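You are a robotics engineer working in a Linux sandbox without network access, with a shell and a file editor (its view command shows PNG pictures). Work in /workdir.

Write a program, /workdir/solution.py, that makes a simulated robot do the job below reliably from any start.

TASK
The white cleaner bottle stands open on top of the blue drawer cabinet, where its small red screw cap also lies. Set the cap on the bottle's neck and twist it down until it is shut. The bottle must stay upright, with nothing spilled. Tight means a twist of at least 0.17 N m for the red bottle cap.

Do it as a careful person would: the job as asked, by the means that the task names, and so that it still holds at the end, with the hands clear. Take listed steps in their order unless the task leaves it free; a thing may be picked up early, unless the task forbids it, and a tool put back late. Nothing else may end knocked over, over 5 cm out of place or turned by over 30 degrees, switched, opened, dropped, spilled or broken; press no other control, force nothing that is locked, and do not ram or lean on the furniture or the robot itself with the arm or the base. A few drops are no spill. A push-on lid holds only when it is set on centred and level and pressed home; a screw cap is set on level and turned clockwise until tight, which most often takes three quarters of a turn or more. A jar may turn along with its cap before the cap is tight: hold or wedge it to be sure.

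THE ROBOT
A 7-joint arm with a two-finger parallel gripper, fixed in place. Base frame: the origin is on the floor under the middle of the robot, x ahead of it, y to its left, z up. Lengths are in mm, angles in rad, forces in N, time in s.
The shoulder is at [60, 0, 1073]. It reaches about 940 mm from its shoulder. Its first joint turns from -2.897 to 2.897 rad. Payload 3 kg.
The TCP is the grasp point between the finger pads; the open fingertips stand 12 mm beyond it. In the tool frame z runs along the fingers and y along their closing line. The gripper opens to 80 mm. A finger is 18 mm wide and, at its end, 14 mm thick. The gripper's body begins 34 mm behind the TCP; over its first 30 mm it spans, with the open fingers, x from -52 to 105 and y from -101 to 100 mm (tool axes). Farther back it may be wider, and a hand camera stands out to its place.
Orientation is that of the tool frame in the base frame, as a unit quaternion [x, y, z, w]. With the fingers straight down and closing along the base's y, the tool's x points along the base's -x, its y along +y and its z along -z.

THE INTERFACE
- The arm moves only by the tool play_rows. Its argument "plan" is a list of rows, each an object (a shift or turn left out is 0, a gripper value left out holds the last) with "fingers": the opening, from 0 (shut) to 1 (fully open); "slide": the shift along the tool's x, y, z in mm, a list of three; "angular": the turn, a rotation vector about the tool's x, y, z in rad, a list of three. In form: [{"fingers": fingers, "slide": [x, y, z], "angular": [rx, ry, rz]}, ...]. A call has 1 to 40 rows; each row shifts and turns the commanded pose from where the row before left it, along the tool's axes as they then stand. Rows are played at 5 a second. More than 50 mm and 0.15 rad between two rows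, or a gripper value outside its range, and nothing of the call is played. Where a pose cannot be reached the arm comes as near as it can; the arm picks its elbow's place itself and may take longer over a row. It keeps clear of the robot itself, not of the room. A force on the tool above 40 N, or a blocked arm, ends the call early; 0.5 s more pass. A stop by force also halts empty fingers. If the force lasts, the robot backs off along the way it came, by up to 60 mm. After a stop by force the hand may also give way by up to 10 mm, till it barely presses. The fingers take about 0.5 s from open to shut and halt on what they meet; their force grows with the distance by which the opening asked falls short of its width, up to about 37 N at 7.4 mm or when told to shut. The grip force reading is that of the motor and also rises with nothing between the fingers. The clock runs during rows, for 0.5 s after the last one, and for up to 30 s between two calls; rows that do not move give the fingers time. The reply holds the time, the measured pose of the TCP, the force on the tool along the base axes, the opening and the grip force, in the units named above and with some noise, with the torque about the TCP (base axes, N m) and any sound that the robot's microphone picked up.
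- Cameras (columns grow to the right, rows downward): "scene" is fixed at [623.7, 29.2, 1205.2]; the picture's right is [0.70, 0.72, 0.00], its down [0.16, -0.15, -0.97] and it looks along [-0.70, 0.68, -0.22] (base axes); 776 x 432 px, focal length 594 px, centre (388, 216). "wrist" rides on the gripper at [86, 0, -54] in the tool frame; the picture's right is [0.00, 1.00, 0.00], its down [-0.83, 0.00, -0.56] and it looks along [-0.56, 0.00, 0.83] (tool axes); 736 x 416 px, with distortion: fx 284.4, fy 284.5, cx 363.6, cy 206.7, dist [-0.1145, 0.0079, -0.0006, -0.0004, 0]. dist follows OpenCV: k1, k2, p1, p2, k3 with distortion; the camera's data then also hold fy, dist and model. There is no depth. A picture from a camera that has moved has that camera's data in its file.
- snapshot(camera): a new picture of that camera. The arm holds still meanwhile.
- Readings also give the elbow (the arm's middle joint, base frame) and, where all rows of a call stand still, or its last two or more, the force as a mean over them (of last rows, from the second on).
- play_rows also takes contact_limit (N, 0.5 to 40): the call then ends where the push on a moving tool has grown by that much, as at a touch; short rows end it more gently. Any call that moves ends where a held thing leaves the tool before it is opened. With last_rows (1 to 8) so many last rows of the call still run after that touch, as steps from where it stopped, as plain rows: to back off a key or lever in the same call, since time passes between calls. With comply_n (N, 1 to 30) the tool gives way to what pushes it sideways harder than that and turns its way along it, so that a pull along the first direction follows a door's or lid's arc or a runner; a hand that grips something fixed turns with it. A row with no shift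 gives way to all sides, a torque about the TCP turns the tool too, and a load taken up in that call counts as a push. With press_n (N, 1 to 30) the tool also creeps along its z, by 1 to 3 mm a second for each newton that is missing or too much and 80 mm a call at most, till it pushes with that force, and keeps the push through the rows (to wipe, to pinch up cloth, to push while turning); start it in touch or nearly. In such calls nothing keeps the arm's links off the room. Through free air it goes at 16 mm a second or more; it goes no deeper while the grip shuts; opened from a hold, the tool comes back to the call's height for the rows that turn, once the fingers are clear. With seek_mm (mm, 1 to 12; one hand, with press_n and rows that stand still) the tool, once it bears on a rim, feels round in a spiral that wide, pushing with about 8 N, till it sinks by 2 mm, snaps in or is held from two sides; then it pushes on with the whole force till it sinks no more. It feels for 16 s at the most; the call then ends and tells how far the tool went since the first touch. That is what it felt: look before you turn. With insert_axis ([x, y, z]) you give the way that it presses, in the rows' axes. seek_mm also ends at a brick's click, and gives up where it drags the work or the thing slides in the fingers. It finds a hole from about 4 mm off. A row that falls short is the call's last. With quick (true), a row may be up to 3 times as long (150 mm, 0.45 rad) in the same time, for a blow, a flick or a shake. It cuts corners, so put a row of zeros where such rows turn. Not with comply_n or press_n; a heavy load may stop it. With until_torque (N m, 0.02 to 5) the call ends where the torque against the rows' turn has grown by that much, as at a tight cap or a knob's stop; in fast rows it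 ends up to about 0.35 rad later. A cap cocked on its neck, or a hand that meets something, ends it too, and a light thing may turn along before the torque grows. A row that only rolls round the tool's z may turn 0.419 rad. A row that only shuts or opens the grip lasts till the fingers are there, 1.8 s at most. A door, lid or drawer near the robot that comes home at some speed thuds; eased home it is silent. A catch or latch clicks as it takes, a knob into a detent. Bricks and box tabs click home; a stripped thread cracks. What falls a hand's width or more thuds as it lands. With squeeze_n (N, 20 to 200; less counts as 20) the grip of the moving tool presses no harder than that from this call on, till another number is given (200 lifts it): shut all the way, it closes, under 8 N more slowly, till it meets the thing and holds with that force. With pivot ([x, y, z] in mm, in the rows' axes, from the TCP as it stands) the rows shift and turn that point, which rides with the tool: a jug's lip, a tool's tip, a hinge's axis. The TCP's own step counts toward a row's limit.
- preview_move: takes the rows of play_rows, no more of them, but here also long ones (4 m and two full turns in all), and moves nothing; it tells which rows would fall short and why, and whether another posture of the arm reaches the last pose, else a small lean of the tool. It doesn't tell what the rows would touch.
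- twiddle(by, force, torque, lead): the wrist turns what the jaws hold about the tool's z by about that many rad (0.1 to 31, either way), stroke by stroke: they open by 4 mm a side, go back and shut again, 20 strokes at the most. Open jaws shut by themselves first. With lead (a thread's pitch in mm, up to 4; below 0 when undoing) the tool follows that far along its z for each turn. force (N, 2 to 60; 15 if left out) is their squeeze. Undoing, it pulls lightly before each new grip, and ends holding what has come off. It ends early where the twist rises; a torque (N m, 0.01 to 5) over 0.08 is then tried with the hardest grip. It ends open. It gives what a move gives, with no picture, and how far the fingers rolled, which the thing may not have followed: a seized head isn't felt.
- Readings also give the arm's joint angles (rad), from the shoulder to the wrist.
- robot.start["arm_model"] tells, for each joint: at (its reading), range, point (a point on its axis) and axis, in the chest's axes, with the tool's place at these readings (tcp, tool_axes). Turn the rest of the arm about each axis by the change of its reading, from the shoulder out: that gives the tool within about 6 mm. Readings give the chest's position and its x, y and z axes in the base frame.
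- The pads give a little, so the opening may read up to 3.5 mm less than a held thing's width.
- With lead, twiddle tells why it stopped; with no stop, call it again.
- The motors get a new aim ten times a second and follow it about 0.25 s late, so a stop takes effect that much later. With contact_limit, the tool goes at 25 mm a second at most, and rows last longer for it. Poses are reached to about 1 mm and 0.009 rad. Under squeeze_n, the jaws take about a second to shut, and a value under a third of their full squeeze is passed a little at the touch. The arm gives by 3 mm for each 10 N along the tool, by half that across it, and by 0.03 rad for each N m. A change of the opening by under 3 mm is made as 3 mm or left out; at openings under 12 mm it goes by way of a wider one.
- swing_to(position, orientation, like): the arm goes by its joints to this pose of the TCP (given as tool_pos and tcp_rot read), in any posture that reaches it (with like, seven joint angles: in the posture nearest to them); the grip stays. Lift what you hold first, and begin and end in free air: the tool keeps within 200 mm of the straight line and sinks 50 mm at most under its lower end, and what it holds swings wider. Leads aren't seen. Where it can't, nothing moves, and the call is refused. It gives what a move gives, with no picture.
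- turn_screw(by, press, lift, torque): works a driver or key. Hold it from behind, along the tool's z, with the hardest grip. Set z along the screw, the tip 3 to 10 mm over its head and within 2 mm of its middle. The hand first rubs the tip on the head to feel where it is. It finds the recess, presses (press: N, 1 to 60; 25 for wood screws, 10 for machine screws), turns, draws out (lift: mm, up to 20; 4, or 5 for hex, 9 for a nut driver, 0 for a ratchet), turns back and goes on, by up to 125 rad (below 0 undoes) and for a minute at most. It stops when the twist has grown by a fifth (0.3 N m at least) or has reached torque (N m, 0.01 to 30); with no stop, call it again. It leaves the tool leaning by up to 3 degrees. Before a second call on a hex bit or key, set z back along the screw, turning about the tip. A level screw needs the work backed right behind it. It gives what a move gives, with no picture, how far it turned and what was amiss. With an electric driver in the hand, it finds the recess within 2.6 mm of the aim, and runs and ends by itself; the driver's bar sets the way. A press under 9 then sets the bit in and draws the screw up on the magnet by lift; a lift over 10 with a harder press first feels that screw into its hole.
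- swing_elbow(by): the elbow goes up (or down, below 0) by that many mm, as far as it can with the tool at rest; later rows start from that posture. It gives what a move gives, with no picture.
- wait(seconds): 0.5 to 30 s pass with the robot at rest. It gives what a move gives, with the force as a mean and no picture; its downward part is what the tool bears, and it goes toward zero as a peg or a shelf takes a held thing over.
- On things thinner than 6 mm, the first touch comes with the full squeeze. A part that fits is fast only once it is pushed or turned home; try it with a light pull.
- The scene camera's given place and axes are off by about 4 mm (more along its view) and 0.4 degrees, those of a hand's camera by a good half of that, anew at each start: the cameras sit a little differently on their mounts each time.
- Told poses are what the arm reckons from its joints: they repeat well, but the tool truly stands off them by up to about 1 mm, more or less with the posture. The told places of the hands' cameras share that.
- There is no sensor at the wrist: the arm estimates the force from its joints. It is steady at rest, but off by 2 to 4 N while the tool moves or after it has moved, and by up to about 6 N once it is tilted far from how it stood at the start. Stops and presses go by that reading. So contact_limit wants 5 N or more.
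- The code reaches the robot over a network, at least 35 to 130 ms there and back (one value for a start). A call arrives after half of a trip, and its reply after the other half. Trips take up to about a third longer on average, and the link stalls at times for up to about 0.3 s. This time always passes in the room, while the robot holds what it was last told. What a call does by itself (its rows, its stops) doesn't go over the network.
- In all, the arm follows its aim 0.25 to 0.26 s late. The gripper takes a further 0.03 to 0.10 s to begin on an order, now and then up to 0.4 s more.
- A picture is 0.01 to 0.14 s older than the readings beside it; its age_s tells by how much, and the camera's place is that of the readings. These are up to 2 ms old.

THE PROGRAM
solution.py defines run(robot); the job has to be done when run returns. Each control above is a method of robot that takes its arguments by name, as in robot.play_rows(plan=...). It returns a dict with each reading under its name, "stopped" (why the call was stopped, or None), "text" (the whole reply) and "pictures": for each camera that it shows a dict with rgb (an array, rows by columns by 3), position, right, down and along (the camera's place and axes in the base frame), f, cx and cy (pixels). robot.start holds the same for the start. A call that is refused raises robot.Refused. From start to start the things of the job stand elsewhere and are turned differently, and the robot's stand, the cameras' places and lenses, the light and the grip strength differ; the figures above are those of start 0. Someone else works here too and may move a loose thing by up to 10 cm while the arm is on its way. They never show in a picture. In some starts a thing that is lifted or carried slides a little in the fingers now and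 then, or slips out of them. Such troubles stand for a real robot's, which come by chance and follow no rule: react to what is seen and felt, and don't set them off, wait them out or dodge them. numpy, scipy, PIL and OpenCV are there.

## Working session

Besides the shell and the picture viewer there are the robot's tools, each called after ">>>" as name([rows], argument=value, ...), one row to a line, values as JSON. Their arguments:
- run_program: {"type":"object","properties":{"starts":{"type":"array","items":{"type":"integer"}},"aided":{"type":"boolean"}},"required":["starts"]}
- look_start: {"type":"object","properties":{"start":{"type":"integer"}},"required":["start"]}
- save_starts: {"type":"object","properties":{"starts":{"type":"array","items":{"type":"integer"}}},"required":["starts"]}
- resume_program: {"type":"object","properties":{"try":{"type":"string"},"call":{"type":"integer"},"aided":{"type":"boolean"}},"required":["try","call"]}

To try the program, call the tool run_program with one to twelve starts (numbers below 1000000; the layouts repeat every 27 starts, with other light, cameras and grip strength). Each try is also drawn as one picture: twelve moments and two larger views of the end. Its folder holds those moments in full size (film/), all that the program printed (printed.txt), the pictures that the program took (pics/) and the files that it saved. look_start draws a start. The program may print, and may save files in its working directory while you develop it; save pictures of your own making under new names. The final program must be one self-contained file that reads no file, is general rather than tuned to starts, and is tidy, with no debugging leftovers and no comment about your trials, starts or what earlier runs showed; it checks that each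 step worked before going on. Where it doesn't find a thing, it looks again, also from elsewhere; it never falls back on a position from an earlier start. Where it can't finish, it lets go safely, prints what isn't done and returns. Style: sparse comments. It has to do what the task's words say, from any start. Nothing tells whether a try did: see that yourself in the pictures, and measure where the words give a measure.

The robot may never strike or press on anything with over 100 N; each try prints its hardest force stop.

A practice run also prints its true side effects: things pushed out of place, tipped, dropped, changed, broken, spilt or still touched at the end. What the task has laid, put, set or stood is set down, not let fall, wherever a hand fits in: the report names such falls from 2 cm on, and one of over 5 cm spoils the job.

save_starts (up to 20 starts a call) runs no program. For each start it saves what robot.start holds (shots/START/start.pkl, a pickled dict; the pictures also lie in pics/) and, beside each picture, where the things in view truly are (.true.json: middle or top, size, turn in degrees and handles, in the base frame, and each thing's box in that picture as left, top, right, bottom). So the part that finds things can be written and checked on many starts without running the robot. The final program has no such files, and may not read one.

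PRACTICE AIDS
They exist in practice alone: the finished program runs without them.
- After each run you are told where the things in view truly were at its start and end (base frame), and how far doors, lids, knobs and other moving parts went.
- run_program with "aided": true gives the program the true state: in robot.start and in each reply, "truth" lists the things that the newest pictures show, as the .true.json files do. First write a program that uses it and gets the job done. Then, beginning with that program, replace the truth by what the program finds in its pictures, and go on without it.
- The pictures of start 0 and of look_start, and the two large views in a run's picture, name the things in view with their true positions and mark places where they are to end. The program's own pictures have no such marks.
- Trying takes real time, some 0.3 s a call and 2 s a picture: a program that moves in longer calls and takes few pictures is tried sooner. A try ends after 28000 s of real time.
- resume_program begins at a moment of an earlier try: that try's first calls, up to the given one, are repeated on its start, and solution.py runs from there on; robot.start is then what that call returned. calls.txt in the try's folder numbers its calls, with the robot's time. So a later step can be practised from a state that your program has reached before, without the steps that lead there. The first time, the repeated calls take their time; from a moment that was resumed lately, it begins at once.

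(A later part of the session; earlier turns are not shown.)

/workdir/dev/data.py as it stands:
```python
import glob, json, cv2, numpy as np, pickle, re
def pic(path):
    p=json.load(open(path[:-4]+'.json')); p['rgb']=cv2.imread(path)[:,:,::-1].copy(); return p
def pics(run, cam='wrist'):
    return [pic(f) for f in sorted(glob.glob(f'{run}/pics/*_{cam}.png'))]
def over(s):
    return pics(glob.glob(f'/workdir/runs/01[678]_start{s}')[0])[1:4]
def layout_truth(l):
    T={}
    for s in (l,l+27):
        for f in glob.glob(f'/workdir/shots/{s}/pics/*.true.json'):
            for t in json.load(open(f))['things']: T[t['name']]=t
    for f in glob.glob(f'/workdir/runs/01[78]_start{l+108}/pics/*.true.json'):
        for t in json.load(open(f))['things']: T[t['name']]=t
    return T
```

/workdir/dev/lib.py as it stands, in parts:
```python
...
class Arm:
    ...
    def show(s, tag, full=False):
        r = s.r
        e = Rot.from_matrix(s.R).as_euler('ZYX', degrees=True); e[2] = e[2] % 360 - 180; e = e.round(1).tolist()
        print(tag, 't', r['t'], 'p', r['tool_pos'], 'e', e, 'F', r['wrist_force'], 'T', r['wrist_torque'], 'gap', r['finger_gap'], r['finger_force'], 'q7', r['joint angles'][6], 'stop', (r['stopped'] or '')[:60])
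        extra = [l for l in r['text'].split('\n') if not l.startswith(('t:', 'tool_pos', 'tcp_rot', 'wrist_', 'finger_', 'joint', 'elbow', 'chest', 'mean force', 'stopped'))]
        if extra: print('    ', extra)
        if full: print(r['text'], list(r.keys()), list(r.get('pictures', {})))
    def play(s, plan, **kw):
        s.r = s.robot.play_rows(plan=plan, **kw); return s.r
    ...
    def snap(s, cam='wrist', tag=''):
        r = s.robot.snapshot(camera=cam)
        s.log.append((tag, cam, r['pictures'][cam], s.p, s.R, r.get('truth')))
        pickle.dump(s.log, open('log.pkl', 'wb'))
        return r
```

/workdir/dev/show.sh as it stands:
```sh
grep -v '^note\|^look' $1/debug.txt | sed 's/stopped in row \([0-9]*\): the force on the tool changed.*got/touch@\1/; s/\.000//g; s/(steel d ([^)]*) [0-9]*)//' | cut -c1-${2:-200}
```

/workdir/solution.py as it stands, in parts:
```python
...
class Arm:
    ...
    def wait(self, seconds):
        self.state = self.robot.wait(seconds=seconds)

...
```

```bash
cd /workdir; sh dev/show.sh runs/026_start13 160 | grep -v '^settle\|^hollow\|^dish' | sed -n '/^turned 3.[6-9]/,$p' | head -150
```

```text
turned 3.800
twist 0.400 [0.29, 0.07, 12.34] [-0.007, 0.006] (0 -0.400 13.200) (0.070 -0.230 0.020) 29.100 24.400 None
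press 1.300 [0.38, 0.08, 12.34] [-0.007, 0.005] (-0.300 -0.900 9.900) (0.140 -0.430 0.080) 29.100 24.700 None
press 1.300 [0.65, -0.39, 12.44] [-0.001, 0.0] (-1.100 1.600 6.500) (-0.060 -0.420 0.010) 29.100 24.300 None
press 1.300 [0.24, -0.22, 12.34] [-0.0, 0.005] (0 0.900 3.900) (-0.070 -0.440 0.080) 29.100 24 None
press 1.300 [-0.05, -0.49, 12.14] [-0.001, 0.0] (1 0.400 2.800) (-0.070 -0.370 0.040) 29.100 23.900 None
TRUE rel 216 bottle 84 (204 736 874) 0 cap -79 (204 736 944) 0
PIC 121.600 ([205.4, 736.6, 977.2] 5.668 -0.001) -1.244 ((cleaner (205 736 874) 0) (red bot (205 736 944) 0) )
inspect 0.268 ([0.085, 1.101, 0.0] 0.164) (12.331 0.216)
press 35 [-0.2, 0.1, 12.4] [0.001, 0.002] (-0.800 -0.400 3.600) (-0.020 -0.230 -0.120) 28.800 24.200 None
press 35 [-0.21, -0.08, 12.4] [0.002, -0.001] (-0.700 -0.700 6.300) (-0.110 -0.190 -0.020) 28.800 24.200 None
press 35 [0.08, 0.02, 12.4] [0.004, -0.002] (-2.300 -0.500 9.300) (-0.290 -0.090 0.040) 28.800 23.700 None
press 35 [-0.38, 0.21, 12.4] [-0.001, 0.0] (-2.100 -2 12.400) (-0.170 -0.190 -0.090) 28.800 24.300 None
press 35 [-0.29, 0.13, 12.4] [-0.0, -0.002] (-2.700 -2.200 15.600) (-0.200 -0.180 -0.080) 28.800 23.900 None
press 35 [-0.2, 0.51, 12.1] [0.0, -0.0] (-3.100 -3.600 18.800) (-0.200 -0.170 -0.060) 28.800 23.700 None
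press 35 [-0.07, 0.23, 12.0] [-0.003, -0.004] (-3.400 -3.300 21.300) (-0.170 -0.060 -0.050) 28.800 24.100 None
press 35 [0.13, 0.75, 12.0] [-0.003, -0.005] (-3.700 -4.300 25.700) (-0.130 -0.150 -0.200) 28.800 23.600 None
press 35 [0.02, 0.65, 11.8] [-0.001, -0.006] (-3.200 -3.200 28.200) (0.040 -0.240 -0.030) 28.800 24.400 None
press 35 [0.21, 0.54, 11.7] [-0.001, -0.004] (-3.300 -3.700 31.400) (0.030 -0.200 0) 29.100 24.200 None
press 35 [0.22, 0.51, 11.6] [-0.001, 0.0] (-3.700 -3.300 32.500) (0.060 -0.170 -0.160) 28.800 23.600 None
press 35 [0.3, 0.21, 11.6] [0.0, -0.0] (-2.800 -3.300 34.300) (0.060 -0.250 -0.180) 28.800 24.600 None
turned 4.100
twist 0.300 [0.45, 0.49, 11.1] [0.004, -0.002] (-2.900 -1.300 31.600) (-0.020 -0.100 -0.100) 28.800 24 None
gauge 0 0.080 [0.75, 0.59, 11.1] (-2.500 -1.300 31.800)
TRUE rel 233 bottle 83 (206 737 874) 0 cap -97 (206 737 944) 0
press 35 [0.47, 0.58, 11.1] [0.0, -0.0] (-2 -0.700 33.400) (0.010 -0.180 -0.020) 28.800 23.900 None
press 35 [0.49, 0.68, 10.8] [-0.001, 0.0] (-1.700 -0.900 34.500) (-0.030 -0.160 0.010) 28.800 23.800 None
press 35 [0.48, 0.09, 10.8] [-0.001, -0.002] (-1.100 2.500 34.100) (0.080 -0.110 -0.050) 28.800 23.700 None
turned 4.400
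twist 0.300 [0.47, 0.07, 10.6] [-0.005, -0.002] (-0.700 2.500 34.500) (0.090 -0.150 0.030) 28.800 23.600 None
gauge 0.140 0.110 [0.67, -0.23, 10.5] (-1 1.700 35)
TRUE rel 250 bottle 83 (206 737 874) 0 cap -114 (206 737 944) 0
press 35 [0.84, -0.24, 10.5] [0.0, -0.001] (-1.100 1.600 35.400) (0.180 -0.240 -0.190) 28.800 24 None
press 35 [0.75, -0.05, 10.5] [-0.001, 0.001] (-0.800 0.700 34.300) (0.180 -0.270 -0.180) 28.800 23.900 None
press 35 [0.54, -0.23, 10.5] [-0.001, -0.002] (0.200 2.300 34.700) (0.100 -0.210 -0.140) 28.800 24 None
turned 4.700
twist 0.300 [0.4, -0.47, 10.4] [-0.0, 0.002] (1.400 -1 35.300) (0.060 -0.210 0.150) 28.800 24 None
gauge 0.230 0.290 [0.09, -0.37, 10.4] (1.200 -0.700 35.400)
TRUE rel 261 bottle 77 (205 736 874) 0 cap -131 (205 736 943) 0
press 0.300 [0.18, -0.56, 10.4] [0.001, 0.001] (0.700 1 32.500) (0.140 -0.210 -0.050) 28.800 23.900 None
press 0.300 [0.09, -0.37, 10.4] [-0.0, 0.002] (1.200 -0.300 28.100) (0.020 -0.110 -0.230) 28.800 24.300 None
press 0.300 [-0.21, -0.19, 10.3] [-0.0, 0.005] (1.300 -0.600 25.200) (0.040 -0.120 -0.230) 28.800 24.100 None
press 0.300 [-0.21, -0.55, 10.3] [0.0, -0.001] (2.300 0.600 22) (0.070 -0.040 -0.230) 28.800 23.900 None
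press 0.300 [-0.12, -0.46, 10.3] [0.001, 0.001] (1.700 0.300 20) (-0.010 -0.050 -0.230) 28.800 23.900 None
press 0.300 [-0.12, -0.46, 10.3] [0.001, 0.001] (1.400 1.200 17) (0 -0.080 -0.250) 28.800 23.900 None
press 0.300 [-0.22, -0.56, 10.3] [0.001, 0.001] (1.500 1.600 13.900) (0.050 -0.100 -0.240) 28.800 24 None
press 0.300 [-0.22, -0.66, 10.3] [0.001, 0.001] (1.700 2.600 10.700) (0.100 -0.130 -0.250) 28.800 23.800 None
press 0.300 [-0.12, -0.29, 10.3] [0.003, 0.005] (1.100 0.300 8.300) (0.190 -0.150 -0.170) 28.800 24.100 None
press 0.300 [-0.88, -0.58, 10.4] [-0.004, 0.004] (0.200 0.100 5.800) (0.080 -0.230 -0.230) 28.800 23.900 None
press 0.300 [-0.49, -0.39, 10.4] [-0.003, 0.005] (0.700 -0.100 3.700) (0.030 -0.060 -0.210) 28.800 24 None
press 0.300 [-0.64, -0.14, 11.9] [0.004, -0.002] (-0.100 0.400 -0.300) (-0.070 -0.320 -0.170) 28.800 23.700 None
press 0.300 [0.56, -0.04, 10.9] [0.004, -0.002] (-0.600 0.600 -0.100) (-0.050 -0.350 -0.130) 28.800 23.900 None
TRUE rel 261 bottle 77 (205 737 875) 0 cap -131 (206 737 944) 0
PIC 212.600 ([204.7, 737.6, 977.7] 5.663 0.004) -1.229 ((cleaner (205 737 874) 0) (red bot (205 737 944) 0) )
inspect 0.349 ([0.476, 1.112, 0.0] 0.178) (11.702 0.209)
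press 35 [0.0, 0.1, 12.5] [0.001, 0.001] (-0.300 -1 6) (0.010 -0.200 -0.140) 28.800 23.700 None
press 35 [0.1, 0.3, 12.6] [0.001, 0.001] (-0.400 -1.700 9.100) (-0.060 -0.180 -0.150) 28.800 24.200 None
press 35 [0.1, 0.5, 12.6] [0.001, 0.001] (-0.500 -2.300 12.100) (-0.140 -0.180 -0.170) 28.800 24.300 None
press 35 [-0.09, 0.23, 12.5] [-0.0, -0.003] (-1.200 -3.400 15.400) (-0.200 -0.070 -0.040) 28.800 24 None
press 35 [-0.09, 0.24, 12.5] [-0.001, -0.005] (-1.500 -4.500 18) (-0.040 -0.050 0.010) 28.800 23.900 None
press 35 [0.31, 0.83, 12.2] [-0.0, -0.003] (-1.700 -2.400 19.400) (0.050 -0.120 0.030) 28.800 23.800 None
press 35 [0.12, 0.35, 12.1] [-0.002, -0.007] (-0.900 -3.300 22.500) (0.150 -0.050 -0.030) 28.800 23.900 None
press 35 [0.3, 0.83, 12.2] [0.001, -0.003] (-0.800 -3 26) (0.040 -0.140 -0.120) 28.800 24.100 None
press 35 [0.01, 0.58, 12.0] [-0.001, 0.004] (-0.800 -2.900 29.100) (0.120 -0.110 -0.020) 28.800 24.200 None
press 35 [-0.47, 0.42, 10.4] [-0.004, -0.002] (-0.300 -0.600 29.400) (-0.120 -0.040 0.090) 28.800 24.100 None
press 35 [-0.19, 0.73, 10.4] [-0.0, -0.003] (-0.700 -2.800 33.200) (-0.140 -0.040 -0.060) 28.800 23.600 None
press 35 [-0.19, 0.24, 10.4] [-0.001, -0.005] (-0.500 0.600 35.100) (0 -0.020 -0.020) 28.800 24.900 None
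turned 4.850
twist 0.150 [-0.01, 0.33, 10.3] [-0.0, -0.007] (-0.800 -0.400 34.800) (0.070 -0.290 0.160) 28.800 24 None
gauge 0.270 0.160 [-0.03, 0.43, 10.3] (-0.900 -0.100 34.600)
TRUE rel 263 bottle 70 (206 738 874) 0 cap -140 (206 738 943) 0
press 0.900 [-0.03, 0.79, 10.3] [0.002, -0.002] (-0.400 0 31.400) (0.080 -0.330 -0.270) 28.800 24 None
press 0.900 [-0.13, 0.0, 10.4] [0.001, -0.004] (0.700 5.500 24.800) (0.210 -0.180 -0.210) 28.800 24.200 None
press 0.900 [-0.02, 0.24, 10.3] [0.0, 0.005] (0.400 3.400 23.200) (0.360 -0.210 -0.130) 28.800 24 None
press 0.900 [-0.19, -0.05, 10.3] [-0.004, 0.005] (1.200 3.800 19.900) (0.410 -0.080 -0.160) 28.800 24.400 None
press 0.900 [-0.1, -0.44, 10.4] [-0.003, 0.002] (1.500 4.200 17.800) (0.430 -0.130 -0.170) 28.800 24 None
press 0.900 [-0.02, -1.01, 10.5] [-0.0, -0.001] (0 4.200 14.200) (0.270 -0.310 -0.270) 28.800 24.100 None
press 0.900 [-0.02, -0.53, 10.4] [0.001, 0.001] (0.400 3.900 11.400) (0.190 -0.310 -0.210) 28.800 24.100 None
press 0.900 [0.36, -0.45, 10.3] [0.004, 0.004] (0.100 2.600 8.100) (0.260 -0.180 -0.200) 28.800 23.800 None
press 0.900 [-0.01, -0.26, 10.3] [-0.002, 0.006] (-0.200 2.400 5.800) (0.210 -0.350 -0.030) 28.800 24.100 None
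press 0.900 [0.17, -0.97, 10.3] [0.001, 0.007] (-0.900 3.300 3.100) (0.200 -0.230 -0.110) 28.800 23.600 None
press 0.900 [0.09, -1.23, 10.4] [-0.001, 0.002] (0.600 1.100 4) (-0.030 -0.180 0.040) 28.800 23.700 None
press 0.900 [-0.52, -0.74, 10.5] [-0.0, 0.003] (1.100 1.100 1.800) (-0.020 -0.240 0.030) 28.800 23.500 None
press 0.900 [-0.65, 0.77, 10.8] [0.005, 0.001] (0.300 0.900 0.600) (-0.080 -0.010 -0.220) 28.800 23.700 None
press 0.900 [0.26, -0.0, 10.6] [0.004, -0.002] (-0.900 0.300 0.600) (0.120 -0.180 -0.190) 28.800 24.200 None
TRUE rel 263 bottle 70 (205 738 874) 1 cap -140 (206 738 944) 1
PIC 268.800 ([205.3, 737.8, 977.0] 5.669 -0.004) -1.250 ((cleaner (199 732 874) 0) (red bot (199 732 944) 0) )
inspect 0.263 ([-5.944, -5.035, 0.0] 0.155) (12.083 0.262)
press 35 [0.27, -0.0, 12.5] [0.001, -0.004] (-1 0.400 1.900) (0.300 -0.390 -0.050) 28.600 23.900 None
press 35 [0.17, 0.1, 12.5] [0.001, -0.004] (-0.400 -1.100 5.600) (0.340 -0.290 -0.120) 28.600 24.300 None
press 35 [0.09, 0.47, 12.5] [-0.001, 0.001] (-0.700 -0.200 8.300) (0.260 -0.270 -0.190) 28.600 24.200 None
press 35 [-0.01, 0.48, 12.6] [-0.002, -0.001] (-0.500 -1.100 11.400) (0.200 -0.270 -0.200) 28.600 23.800 None
press 35 [0.18, 0.28, 12.6] [-0.0, -0.001] (-0.200 -1.400 14.500) (0.160 -0.060 -0.160) 28.600 23.700 None
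press 35 [-0.0, 0.19, 12.5] [-0.003, -0.003] (1.400 -2.200 19) (0.110 -0.080 -0.190) 28.600 24.200 None
press 35 [0.07, 0.27, 12.5] [0.002, -0.0] (1.100 -2.900 22.900) (0.130 -0.040 -0.240) 28.600 24 None
press 35 [0.17, -0.02, 12.4] [0.002, -0.002] (-0.200 -2.600 23.800) (0.150 -0.150 -0.240) 28.600 23.400 None
press 35 [0.17, 0.08, 12.4] [0.002, -0.002] (-1.200 -3.100 28.200) (0.050 -0.240 -0.250) 28.600 24 None
press 35 [0.17, 0.18, 12.3] [0.002, -0.002] (-1.300 -3.600 31.100) (0.010 -0.200 -0.270) 28.600 24.100 None
press 35 [0.11, 0.28, 12.3] [-0.005, -0.002] (-0.100 -4.200 32.800) (0.030 -0.060 -0.120) 28.600 23.900 None
press 35 [0.18, 0.68, 12.1] [-0.0, -0.001] (-1.400 -5 33.600) (0.080 -0.120 0) 28.600 24.100 None
press 35 [0.08, 0.38, 12.0] [-0.0, -0.001] (-0.800 -4.100 33.600) (0.150 -0.110 -0.010) 28.600 24.100 None
turned 5
twist 0.150 [-0.94, 1.34, 11.1] [0.001, 0.002] (-1.800 -2.700 35.600) (-0.010 -0.310 -0.020) 28.600 23.800 None
gauge 0.160 -0.030 [-0.83, 1.45, 11.0] (-1.800 -1.600 35.400)
TRUE rel 262 bottle 64 (198 735 874) 0 cap -145 (198 735 943) 0
press 35 [-0.74, 0.95, 11.0] [0.0, 0.0] (-2.400 1.100 33.100) (0.140 -0.330 -0.230) 28.600 24.400 None
press 35 [-1.04, 0.48, 11.1] [0.001, -0.004] (-2.900 1.300 33.800) (0.220 -0.130 -0.240) 28.600 23.800 None
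press 35 [-0.74, 0.28, 11.2] [0.001, -0.004] (-3.600 4.100 34.400) (0.120 -0.270 -0.070) 28.600 23.600 None
press 35 [-0.55, 0.38, 11.2] [0.003, -0.005] (-4.800 2.500 35) (0.090 -0.180 -0.100) 28.600 23.500 None
press 35 [-0.54, 0.35, 11.1] [0.0, 0.0] (-4.400 2.200 35.200) (0.140 -0.220 -0.180) 28.600 23.600 None
press 35 [-0.53, 0.44, 11.1] [-0.001, 0.003] (-4.400 2.700 35.100) (0.090 -0.190 -0.160) 28.600 23.700 None
press 35 [-0.04, -0.06, 11.2] [0.001, 0.002] (-5.100 3.100 34.800) (0.100 -0.190 -0.050) 28.600 23.500 None
turned 5.300
twist 0.300 [3.95, -1.1, 10.9] [-0.005, 0.003] (1.300 4.800 35.700) (-0.150 -0.030 -0.090) 28.600 23.900 None
gauge 0.130 -0.130 [3.86, -1.41, 10.8] (0.700 3.800 36.100)
TRUE rel 263 bottle 47 (203 732 874) 0 cap -163 (203 732 943) 0
press 35 [3.74, -1.02, 10.8] [-0.003, 0.006] (3.100 0.700 33.700) (0.150 -0.330 -0.170) 28.600 24 None
press 35 [2.03, -1.06, 11.1] [-0.002, -0.004] (5 -0.400 37.300) (0.030 -0.300 -0.290) 28.600 23.800 None
press 35 [0.25, -0.16, 11.0] [-0.004, -0.003] (5.400 -0.300 34.600) (0.090 -0.470 -0.260) 28.600 23.900 None
turned 5.600
twist 0.300 [-2.26, -1.19, 10.5] [0.006, -0.001] (0.900 -2.500 33.100) (0.030 -0.200 -0.040) 28.600 24 None
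gauge 0.010 0.210 [-2.17, -0.59, 10.6] (0 -2.500 32.600)
TRUE rel 263 bottle 30 (197 732 874) 1 cap -180 (197 733 944) 1
press 35 [-2.07, -0.49, 10.5] [0.006, -0.001] (-1.400 -2.600 34.500) (0.010 -0.200 -0.030) 28.600 23.900 None
press 35 [-1.245, -0.025, 9.901] [0.003, 0.004] (-3.100 -3.900 34.200) (0.140 -0.140 -0.140) 28.600 24.100 None
press 35 [-1.22, -0.114, 9.9] [-0.001, 0.002] (-2.700 -4.500 34.600) (0.150 0.070 -0.150) 28.600 24 None
press 35 [-0.22, 0.186, 9.6] [-0.001, 0.002] (-3.300 -2.700 33) (0.160 -0.010 -0.150) 28.800 24 None
press 35 [-0.212, -0.004, 9.3] [-0.002, 0.001] (-3.800 -2.700 34.700) (0.170 -0.030 -0.140) 28.600 23.700 None
turned 5.900
twist 0.300 [-0.352, 1.532, 8.699] [-0.005, -0.006] (-3.800 3 34.200) (0.100 -0.290 -0.130) 28.600 23.700 None
gauge 0.130 0.050 [0.139, 1.224, 8.699] (-3.300 2.300 34.100)
TRUE rel 263 bottle 13 (200 735 874) 0 cap 163 (200 734 943) 0
press 35 [-0.353, 0.732, 8.799] [-0.005, -0.006] (-2.500 4.700 34.400) (0.170 -0.040 -0.100) 28.600 23.900 None
press 35 [0.03, 0.916, 8.899] [-0.002, -0.003] (-2.800 3.900 33.800) (0.290 -0.190 -0.160) 28.600 23.600 None
press 35 [-0.288, 0.483, 8.6] [0.001, 0.003] (-2.500 4.200 35.100) (0.370 -0.240 -0.090) 28.600 24.100 None
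turned 6.200
twist 0.300 [2.859, -1.521, 8.601] [0.002, 0.005] (0.600 -0.700 37.200) (0.040 -0.330 -0.070) 28.600 24.300 None
gauge 0.260 0.010 [2.741, -1.418, 8.501] (0.200 -0.500 37.200)
TRUE rel 263 bottle -4 (202 732 874) 0 cap 146 (202 732 943) 0
press 35 [2.174, -1.424, 8.501] [-0.001, 0.006] (3.300 -0.200 35.600) (-0.010 -0.350 -0.110) 28.600 23.700 None
press 35 [1.398, -0.837, 8.601] [-0.005, 0.008] (3.100 -2 35.300) (-0.180 -0.540 -0.130) 28.600 24 None
press 35 [1.09, -0.827, 8.601] [-0.004, 0.006] (4 -3 34.400) (-0.180 -0.550 -0.120) 28.600 23.400 None
press 35 [1.17, -0.597, 8.6] [-0.001, 0.001] (4.900 -4.600 36.200) (-0.270 -0.740 -0.170) 28.600 24.700 None
press 35 [0.974, -0.381, 8.6] [-0.001, -0.001] (4.800 -4.300 34.900) (-0.280 -0.780 -0.100) 28.600 24.100 None
press 35 [0.783, -0.674, 8.599] [-0.003, -0.002] (6.200 -2.600 34.800) (-0.260 -0.720 -0.110) 28.600 24.200 None
press 35 [0.19, 0.116, 8.5] [-0.004, -0.001] (6.800 -4.900 34.200) (-0.400 -0.580 -0.130) 28.600 24.200 None
turned 6.500
twist 0.300 [-4.415, 0.933, 8.401] [0.006, 0.001] (1.700 -5.200 33.800) (-0.080 -0.410 -0.100) 28.600 23.500 None
gauge 0.170 0.070 [-4.515, 1.16, 8.3] (1 -3.500 33.400)
TRUE rel 262 bottle -22 (195 734 874) 0 cap 129 (195 734 943) 0
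```

```bash
cd /workdir; awk '$2>262 && $2<270' runs/026_start13/calls.txt; cat dev/lib.py > solution.py; cat >> solution.py <<'EOF'

def run(robot):
    a = Arm(robot)
    def tr(tag):
        r = a.snap(tag=tag)
        print('   ', [(t['name'][:7], t['centre'], t['yaw'], t['tilt']) for t in r['truth'] if t['name'] in ('cleaner bottle', 'red bottle cap')])
    a.r = robot.wait(seconds=0.5); a.show('s'); tr('s')
    for op in (0.30, 0.34, 0.38, 0.42, 0.5, 0.6):
        a.play([{'fingers': op}, {}]); a.show('open %.2f' % op); tr('o')
EOF
```

```text
166 262.5 s play_rows
167 263.7 s play_rows
168 264.7 s play_rows
169 265.6 s play_rows
170 265.7 s snapshot
171 266.9 s play_rows
172 268.8 s play_rows
173 268.8 s snapshot
```

>>> resume_program(try="runs/026_start13", call=169, aided=true)

```text
start 13: the program ran to its end; ended at 274 s after 14 calls; force stops 0; side effects: none; picture: runs/027_start13/film.png
truly, at the start (base frame, mm): cleaner bottle middle [205.0, 734.0, 874.0], turned 85.0 degrees; blue wiping cloth middle [292.0, 482.0, 801.0], its own corners [[166.0, 360.0, 801.0], [405.0, 355.0, 802.0], [412.0, 597.0, 801.0], [173.0, 601.0, 801.0]], 100% lying open
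truly, at the end (base frame, mm): cleaner bottle middle [205.0, 739.0, 874.0], turned 70.0 degrees; red bottle cap middle [205.0, 739.0, 944.0], turned -140.0 degrees; steel dish middle [426.0, 770.0, 825.0], turned 0.0 degrees; blue wiping cloth middle [292.0, 482.0, 801.0], its own corners [[166.0, 360.0, 801.0], [405.0, 355.0, 802.0], [412.0, 597.0, 801.0], [173.0, 601.0, 801.0]], 100% lying open; tub lid middle [-90.0, 750.0, 776.0], turned 0.0 degrees; parts tub middle [-90.0, 750.0, 749.0], turned 0.0 degrees; top cabinet drawer middle [290.0, 474.0, 670.0], slid to 0.0 (shut 0.0, open 420.0); label printer plug middle [-90.0, 925.0, 753.0], turned 0.0 degrees; sponge middle [-90.0, 580.0, 736.0]; label printer cord middle [-158.0, 876.0, 733.0]
truly, parts that move: top cabinet drawer slides from 0 (shut) to 420 (open) mm: 0 at the start, 0 to 0 on the way, 0 at the end; middle cabinet drawer slides from 0 (shut) to 420 (open) mm: 0 at the start, 0 to 0 on the way, 0 at the end
s t 266.7 p [205.1, 738.1, 948.6] e [-44.0, -0.0, -0.1] F [-0.9, 0.3, 0.6] T [0.14, -0.16, -0.2] gap 28.8 24.2 q7 -1.1 stop 
    [('cleaner', [205.0, 738.0, 874.0], 70.0, 1), ('red bot', [206.0, 738.0, 944.0], -140.0, 1)]
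open 0.30 t 267.8 p [205.1, 738.1, 948.7] e [-44.0, -0.0, -0.1] F [-0.8, 0.1, 0.6] T [0.14, -0.15, -0.19] gap 28.8 14.5 q7 -1.1 stop 
    [('cleaner', [205.0, 738.0, 874.0], 70.0, 1), ('red bot', [206.0, 738.0, 944.0], -140.0, 1)]
open 0.34 t 268.9 p [205.1, 738.2, 948.6] e [-44.0, -0.0, -0.1] F [-1.0, 0.4, 0.8] T [0.07, -0.18, -0.2] gap 29.1 5.5 q7 -1.1 stop 
    [('cleaner', [205.0, 738.0, 874.0], 70.0, 1), ('red bot', [206.0, 738.0, 944.0], -140.0, 1)]
open 0.38 t 270.5 p [205.2, 738.2, 948.6] e [-44.0, 0.0, 0.0] F [-1.0, 0.5, -0.1] T [0.13, -0.3, -0.26] gap 30.2 0.0 q7 -1.098 stop 
    [('cleaner', [205.0, 739.0, 874.0], 70.0, 0), ('red bot', [205.0, 739.0, 944.0], -140.0, 0)]
open 0.42 t 271.5 p [205.3, 738.2, 948.6] e [-44.0, 0.1, -0.0] F [-1.0, 0.5, -0.1] T [0.15, -0.3, -0.25] gap 33.3 0.1 q7 -1.098 stop 
    [('cleaner', [205.0, 739.0, 874.0], 70.0, 0), ('red bot', [205.0, 739.0, 944.0], -140.0, 0)]
open 0.50 t 272.8 p [205.2, 738.2, 948.6] e [-44.0, 0.1, -0.0] F [-1.0, 0.5, -0.1] T [0.12, -0.29, -0.25] gap 40.3 0.1 q7 -1.098 stop 
    [('cleaner', [205.0, 739.0, 874.0], 70.0, 0), ('red bot', [205.0, 739.0, 944.0], -140.0, 0)]
open 0.60 t 274.1 p [205.2, 738.2, 948.6] e [-44.0, 0.1, -0.0] F [-1.0, 0.5, -0.2] T [0.15, -0.32, -0.27] gap 48.2 0.1 q7 -1.098 stop 
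    [('cleaner', [205.0, 739.0, 874.0], 70.0, 0), ('red bot', [205.0, 739.0, 944.0], -140.0, 0)]
```

```bash
cd /workdir; cat dev/lib.py > solution.py; cat >> solution.py <<'EOF'

def run(robot):
    a = Arm(robot)
    def tr(tag):
        r = a.snap(tag=tag)
        print('   ', [(t['name'][:7], t['centre'], t['yaw'], t['tilt']) for t in r['truth'] if t['name'] in ('cleaner bottle', 'red bottle cap')])
    a.r = robot.wait(seconds=0.5); a.show('s'); tr('s')
    a.play([row for op in (0.30, 0.34, 0.38, 0.42, 0.6) for row in ({'fingers': op}, {}, {})]); a.show('open'); tr('o')
EOF
```

```text
(no output)
```

>>> resume_program(try="runs/024_start14", call=153, aided=true)

```text
start 14: the program ran to its end; ended at 267 s after 4 calls; force stops 0; side effects: none; picture: runs/028_start14/film.png
truly, at the start (base frame, mm): cleaner bottle middle [241.0, 650.0, 874.0], turned 179.0 degrees; blue wiping cloth middle [242.0, 482.0, 801.0], its own corners [[116.0, 360.0, 801.0], [355.0, 355.0, 802.0], [362.0, 597.0, 801.0], [123.0, 601.0, 801.0]], 100% lying open
truly, at the end (base frame, mm): cleaner bottle middle [236.0, 643.0, 874.0], turned 163.0 degrees; red bottle cap middle [236.0, 643.0, 944.0], turned -134.0 degrees; steel dish middle [273.0, 770.0, 825.0], turned 0.0 degrees; blue wiping cloth middle [242.0, 482.0, 801.0], its own corners [[116.0, 360.0, 801.0], [355.0, 355.0, 802.0], [362.0, 597.0, 801.0], [123.0, 601.0, 801.0]], 100% lying open; top cabinet drawer middle [240.0, 474.0, 670.0], slid to 0.0 (shut 0.0, open 420.0); tub lid middle [-140.0, 750.0, 776.0], turned 0.0 degrees; sponge middle [-140.0, 580.0, 736.0]; parts tub middle [-140.0, 750.0, 749.0], turned 0.0 degrees
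truly, parts that move: top cabinet drawer slides from 0 (shut) to 420 (open) mm: 0 at the start, 0 to 0 on the way, 0 at the end
s t 262.4 p [237.0, 644.3, 948.8] e [-56.5, -0.6, -0.4] F [0.8, -1.6, 5.5] T [0.13, -0.01, 0.02] gap 28.6 23.3 q7 -0.864 stop 
    [('cleaner', [237.0, 643.0, 874.0], 163.0, 0), ('red bot', [237.0, 644.0, 944.0], -134.0, 1)]
open t 266.7 p [236.9, 644.3, 948.8] e [-56.5, -0.7, -0.4] F [0.3, -1.1, 0.1] T [0.16, 0.13, 0.03] gap 47.9 0.1 q7 -0.862 stop 
    [('cleaner', [236.0, 643.0, 874.0], 163.0, 0), ('red bot', [236.0, 643.0, 944.0], -134.0, 0)]
```

```bash
cd /workdir; sh dev/show.sh runs/026_start22 200 | grep -v '^settle\|^hollow\|^dish' | sed -n '/^held/,/^press/p' | head -70; tail -12 runs/026_start15/calls.txt
```

```text
held [0.163, -0.606, 6.388] 0.414 ([0.17, 0.606, 0.0] 0.093) 29.100
PIC 43.500 ([57.9, 767.8, 999.8] 5.860 -0.003) -1.173 ((cleaner (59 769 874) 0) (red bot (57 768 994) 0) )
hold (0.792 -0.003 0.674 24) 28.800
PIC 45.200 ([58.7, 768.6, 980.4] 5.870 0.001) -1.182 ((cleaner (59 769 874) 0) (red bot (58 769 974) 0) )
hold (-0.129 -0.020 0.954 22) 28.800
PIC 46.800 ([58.1, 767.5, 967.6] 5.862 0.009) -1.171 ((cleaner (59 769 874) 0) (red bot (58 768 962) 0) )
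hold (0.274 -0.011 0.665 27) 28.800
STOP 57 [58.8, 768.6, 962.1] touch@6 () (1.627 0.846 -0.091 1.070 0.073 1.227 -1.180)
touch [0.0, 0.0, 0.0] [0.56, 0.6, 25.26] (1.700 -0.900 -0.900) touch@6
PIC 57 ([58.8, 768.6, 962.1] 5.862 -0.002) -1.180 ((cleaner (59 769 874) 0) (red bot (58 769 956) 0) )
hold None 28.800
option -10.801 ([357.2, 659.33, 813.71] 5.488 0.001) 59.503
put [358.43, 660.15, 808.65] [0.002, 0.001, 1.0] None
option 8 ([358.43, 660.15, 814.0] 4.688 0) 34.248
PIC 84.500 ([358.2, 660.1, 1000.8] 4.693 -0.004) -0.518 ((cleaner (59 769 874) 0) (red bot (359 662 808) 0) )
PIC 91.600 ([358.2, 659.8, 858.5] 4.684 -0.003) -0.543 ((cleaner (59 769 874) 0) (red bot (359 662 808) 0) )
PIC 94.500 ([358.9, 660.7, 814.3] 4.684 0.006) -0.552 ((cleaner (59 769 874) 0) (red bot (359 662 808) 0) )
PIC 96.700 ([358.9, 660.7, 814.3] 4.684 0.006) -0.552 ((cleaner (59 769 874) 0) (red bot (359 662 808) 0) )
held [-0.5, 0.701, 6.704] 0.360 ([-0.443, -0.701, -0.002] 0.252) 28.800
PIC 104.400 ([58.1, 766.3, 1001.4] 5.866 -0.002) -1.180 ((cleaner (59 769 874) 0) (red bot (57 767 996) 1) )
hold (1.079 -0.016 0.801 23) 28.800
PIC 106.200 ([59.8, 767.5, 979.9] 5.866 0.005) -1.178 ((cleaner (59 769 874) 0) (red bot (59 768 974) 0) )
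hold (0.093 -0.010 1.013 24) 28.800
PIC 107.800 ([59.5, 767.5, 968.1] 5.866 0.005) -1.178 ((cleaner (59 769 874) 0) (red bot (59 768 962) 0) )
hold (-0.367 -0.011 0.941 26) 28.800
STOP 111.600 [59.8, 767.8, 961.4] touch@7 () (1.621 0.841 -0.080 1.082 0.056 1.218 -1.176)
touch [0.0, 0.0, 0.0] [0.45, 0.41, 23.78] (0.600 0.100 -0.300) touch@7
PIC 111.600 ([59.8, 767.8, 961.4] 5.866 0.005) -1.176 ((cleaner (59 769 874) 0) (red bot (59 768 956) 0) )
hold (0.229 0.002 0.999 24) 28.800
miss [0.44, 0.41, 24.03] 0.693 -0.962
STOP 118.300 [58.3, 768.3, 962.2] touch@6 () (1.614 0.852 -0.070 1.059 0.052 1.239 -1.176)
touch [-0.914, 0.407, 0.0] [-1.09, 0.85, 24.83] (-1.400 -0.900 1) touch@6
PIC 118.300 ([58.3, 768.3, 962.2] 5.870 0.005) -1.176 ((cleaner (59 769 874) 0) (red bot (57 769 956) 0) )
hold (-0.221 -0.005 1.009 24) 28.800
miss [-1.08, 0.86, 24.59] 0.693 -0.157
STOP 125.100 [59.3, 767.5, 962.0] touch@6 () (1.611 0.843 -0.063 1.075 0.047 1.227 -1.175)
touch [-0.203, -0.457, 0.0] [-0.07, 0.09, 24.39] (0 0.600 1.100) touch@6
PIC 125.100 ([59.3, 767.5, 962.0] 5.868 0.004) -1.175 ((cleaner (59 769 874) 0) (red bot (58 768 956) 0) )
hold (0.228 0.004 0.893 26) 28.800
miss [-0.07, 0.09, 24.63] 0.689 -0.098
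STOP 136.400 [59.4, 766.6, 962.0] touch@5 () (1.604 0.838 -0.052 1.084 0.038 1.223 -1.169)
touch [-0.407, -0.914, 0.0] [0.03, -0.81, 24.63] (0.700 0 -0.400) touch@5
PIC 136.400 ([59.4, 766.6, 962.0] 5.866 0.004) -1.169 ((cleaner (59 769 874) 0) (red bot (58 767 956) 0) )
hold (-0.170 0.004 0.877 26) 28.800
miss [0.03, -0.81, 24.47] 0.690 -0.333
STOP 148.100 [58.2, 767.2, 962.2] touch@6 () (1.600 0.836 -0.042 1.087 0.030 1.215 -1.162)
touch [-1.32, -0.507, 0.0] [-1.17, -0.19, 24.67] (1.400 0 -1.100) touch@6
PIC 148.100 ([58.2, 767.2, 962.2] 5.866 0.003) -1.162 ((cleaner (59 769 874) 0) (red bot (57 768 956) 0) )
hold (-0.278 -0.001 0.906 25) 28.800
miss [-1.17, -0.19, 24.42] 0.688 -0.410
STOP 154.200 [59.0, 769.3, 952.6] touch@11 () (1.593 0.860 -0.035 1.066 0.023 1.220 -1.161)
touch [0.153, 1.574, 0.0] [-0.38, 1.88, 14.82] (0.200 -0.600 -0.500) touch@11
PIC 154.200 ([59.0, 769.3, 952.6] 5.866 0.004) -1.161 ((cleaner (58 769 874) 0) (red bot (58 770 947) 0) )
hold (-0.118 -0.010 0.987 27) 28.800
TRUE rel 0 bottle -157 (58 769 874) 0 cap 100 (58 770 947) 0
press 14 [0.0, 0.0, 15.2] [0.002, 0.001] (0.300 -1 2.500) (0.070 0.050 0.180) 28.500 37 None
48 81.5 s snapshot
49 82.3 s preview_move
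50 86.1 s play_rows
51 87.1 s play_rows
52 87.1 s snapshot
53 93.8 s play_rows
54 93.9 s snapshot
55 96.9 s play_rows
56 97.0 s snapshot
57 99.2 s play_rows
58 99.3 s snapshot
59 102.2 s play_rows
```

```bash
cd /workdir; cat dev/crops.py dev/t4.py | head -60; ls runs/026_start22/pics | grep png | head -20; python - <<'EOF'
import cv2,glob,numpy as np
fs=sorted(glob.glob('runs/026_start22/pics/*wrist.png'))
idx=[9,10,11,12,13,14]
ims=[cv2.resize(cv2.imread(fs[i])[170:400,230:500],None,fx=2,fy=2,interpolation=cv2.INTER_CUBIC) for i in idx]
print([fs[i] for i in idx])
cv2.imwrite('/tmp/a.png',np.vstack([np.hstack(ims[:3]),np.hstack(ims[3:6])]))
EOF
```

```text
import sys; sys.path.insert(0,'/workdir/dev')
from t4 import *
import glob,os
def files(run): return sorted(glob.glob(f'/workdir/runs/{run}/pics/*_wrist.png'),key=lambda f:int(os.path.basename(f).split('_')[0]))
def captruth(f):
    try: T=[t for t in json.load(open(f[:-4]+'.true.json'))['things'] if 'cap' in t['name']]
    except Exception as e: T=[]
    return T[0] if T else None
def sheet(run, idx,size=240):
    fs=files(run); out=[]
    for i in idx:
        f=fs[i]; p=pic(f); v=mk(p,48,np.zeros(6)); T=captruth(f)
        if T: x,y=v.project(np.array(T['centre'],float)).astype(int); d=np.linalg.norm(np.array(T['centre'])-v.told_place)
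        else:
            y,x=np.unravel_index(cv2.blur(v.red,(9,9)).argmax(),v.red.shape); d=150
        h=int(284*26/d)
        im=cv2.copyMakeBorder(p['rgb'][:,:,::-1],100,100,100,100,0)[y+100-h:y+100+h,x+100-h:x+100+h]
        im=cv2.resize(im,(size,size),interpolation=cv2.INTER_CUBIC)
        cv2.putText(im,os.path.basename(f)[:4]+(f" t{T.get('tilt')}" if T else ''),(3,14),0,0.5,(0,255,0)); out.append(im)
    return out
def save(a,n=7,path='/tmp/a.png'):
    a=a+[a[0]*0]*(-len(a)%n); cv2.imwrite(path,np.vstack([np.hstack(a[i:i+n]) for i in range(0,len(a),n)]))
if __name__=='__main__':
    save(sheet(sys.argv[1],eval(sys.argv[2])))
import sys,time; sys.path.insert(0,'/workdir/dev')
from data import *
exec(''.join(open(f'/workdir/dev/p_{n}.py').read() for n in ('head','vis','fit')))
CAMAX=np.column_stack([[0,1,0],[-0.8286,0,-0.5599],[-0.5599,0,0.8286]])
def mk(p,gap,mount):
    v=View(p,mount); R=v.told_axes@CAMAX.T; t=v.told_place-R@[86,0,-54]
    for f in fingers(gap): v.hidden|=v.mask(t+f@R.T,8)
    return v
if __name__=='__main__':
  for s in range(108,135,2):
    m=np.zeros(6)
    V=[mk(p,80,m) for p in over(s)]; T=layout_truth(s-108); b=T['cleaner bottle']['centre']
    c=Cabinet(V,np.array(b)+[0,-20,0])
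    cap,sc=c.spot_cap(V); ring,sr=c.spot_ring(V,cap)
    C=Thing(CAP,CAP_LEVEL,cap); Rg=Thing(RING,RING_LEVEL,ring); o=[]
    t0=time.time()
    for v in V:
        c1,s1=c.spot_cap([v]); r1,s2=c.spot_ring([v],cap)
        for th,g,sc in((C,c1,s1),(Rg,r1,s2)):
            f=trace_upright(v,g,th.size,reach=5)
            o.append((int(sc),len(f.planes),round(float(f.error),2),int(np.linalg.norm(f.values-th.centre))) if f else (int(sc),None))
            if f and np.linalg.norm(f.values-th.centre)<15: th.sightings.append((v,f.planes))
    t1=time.time(); adjust(m,[C,Rg])
    print(s,o,m.round(3),(Rg.centre-b).round(1),round(t1-t0,1),round(time.time()-t1,1))
000_scene.png
000_wrist.png
004_wrist.png
007_wrist.png
009_wrist.png
012_wrist.png
014_wrist.png
017_wrist.png
022_wrist.png
025_wrist.png
027_wrist.png
030_wrist.png
034_wrist.png
036_wrist.png
038_wrist.png
047_wrist.png
063_wrist.png
066_wrist.png
068_wrist.png
071_wrist.png
['runs/026_start22/pics/027_wrist.png', 'runs/026_start22/pics/030_wrist.png', 'runs/026_start22/pics/034_wrist.png', 'runs/026_start22/pics/036_wrist.png', 'runs/026_start22/pics/038_wrist.png', 'runs/026_start22/pics/047_wrist.png']
```

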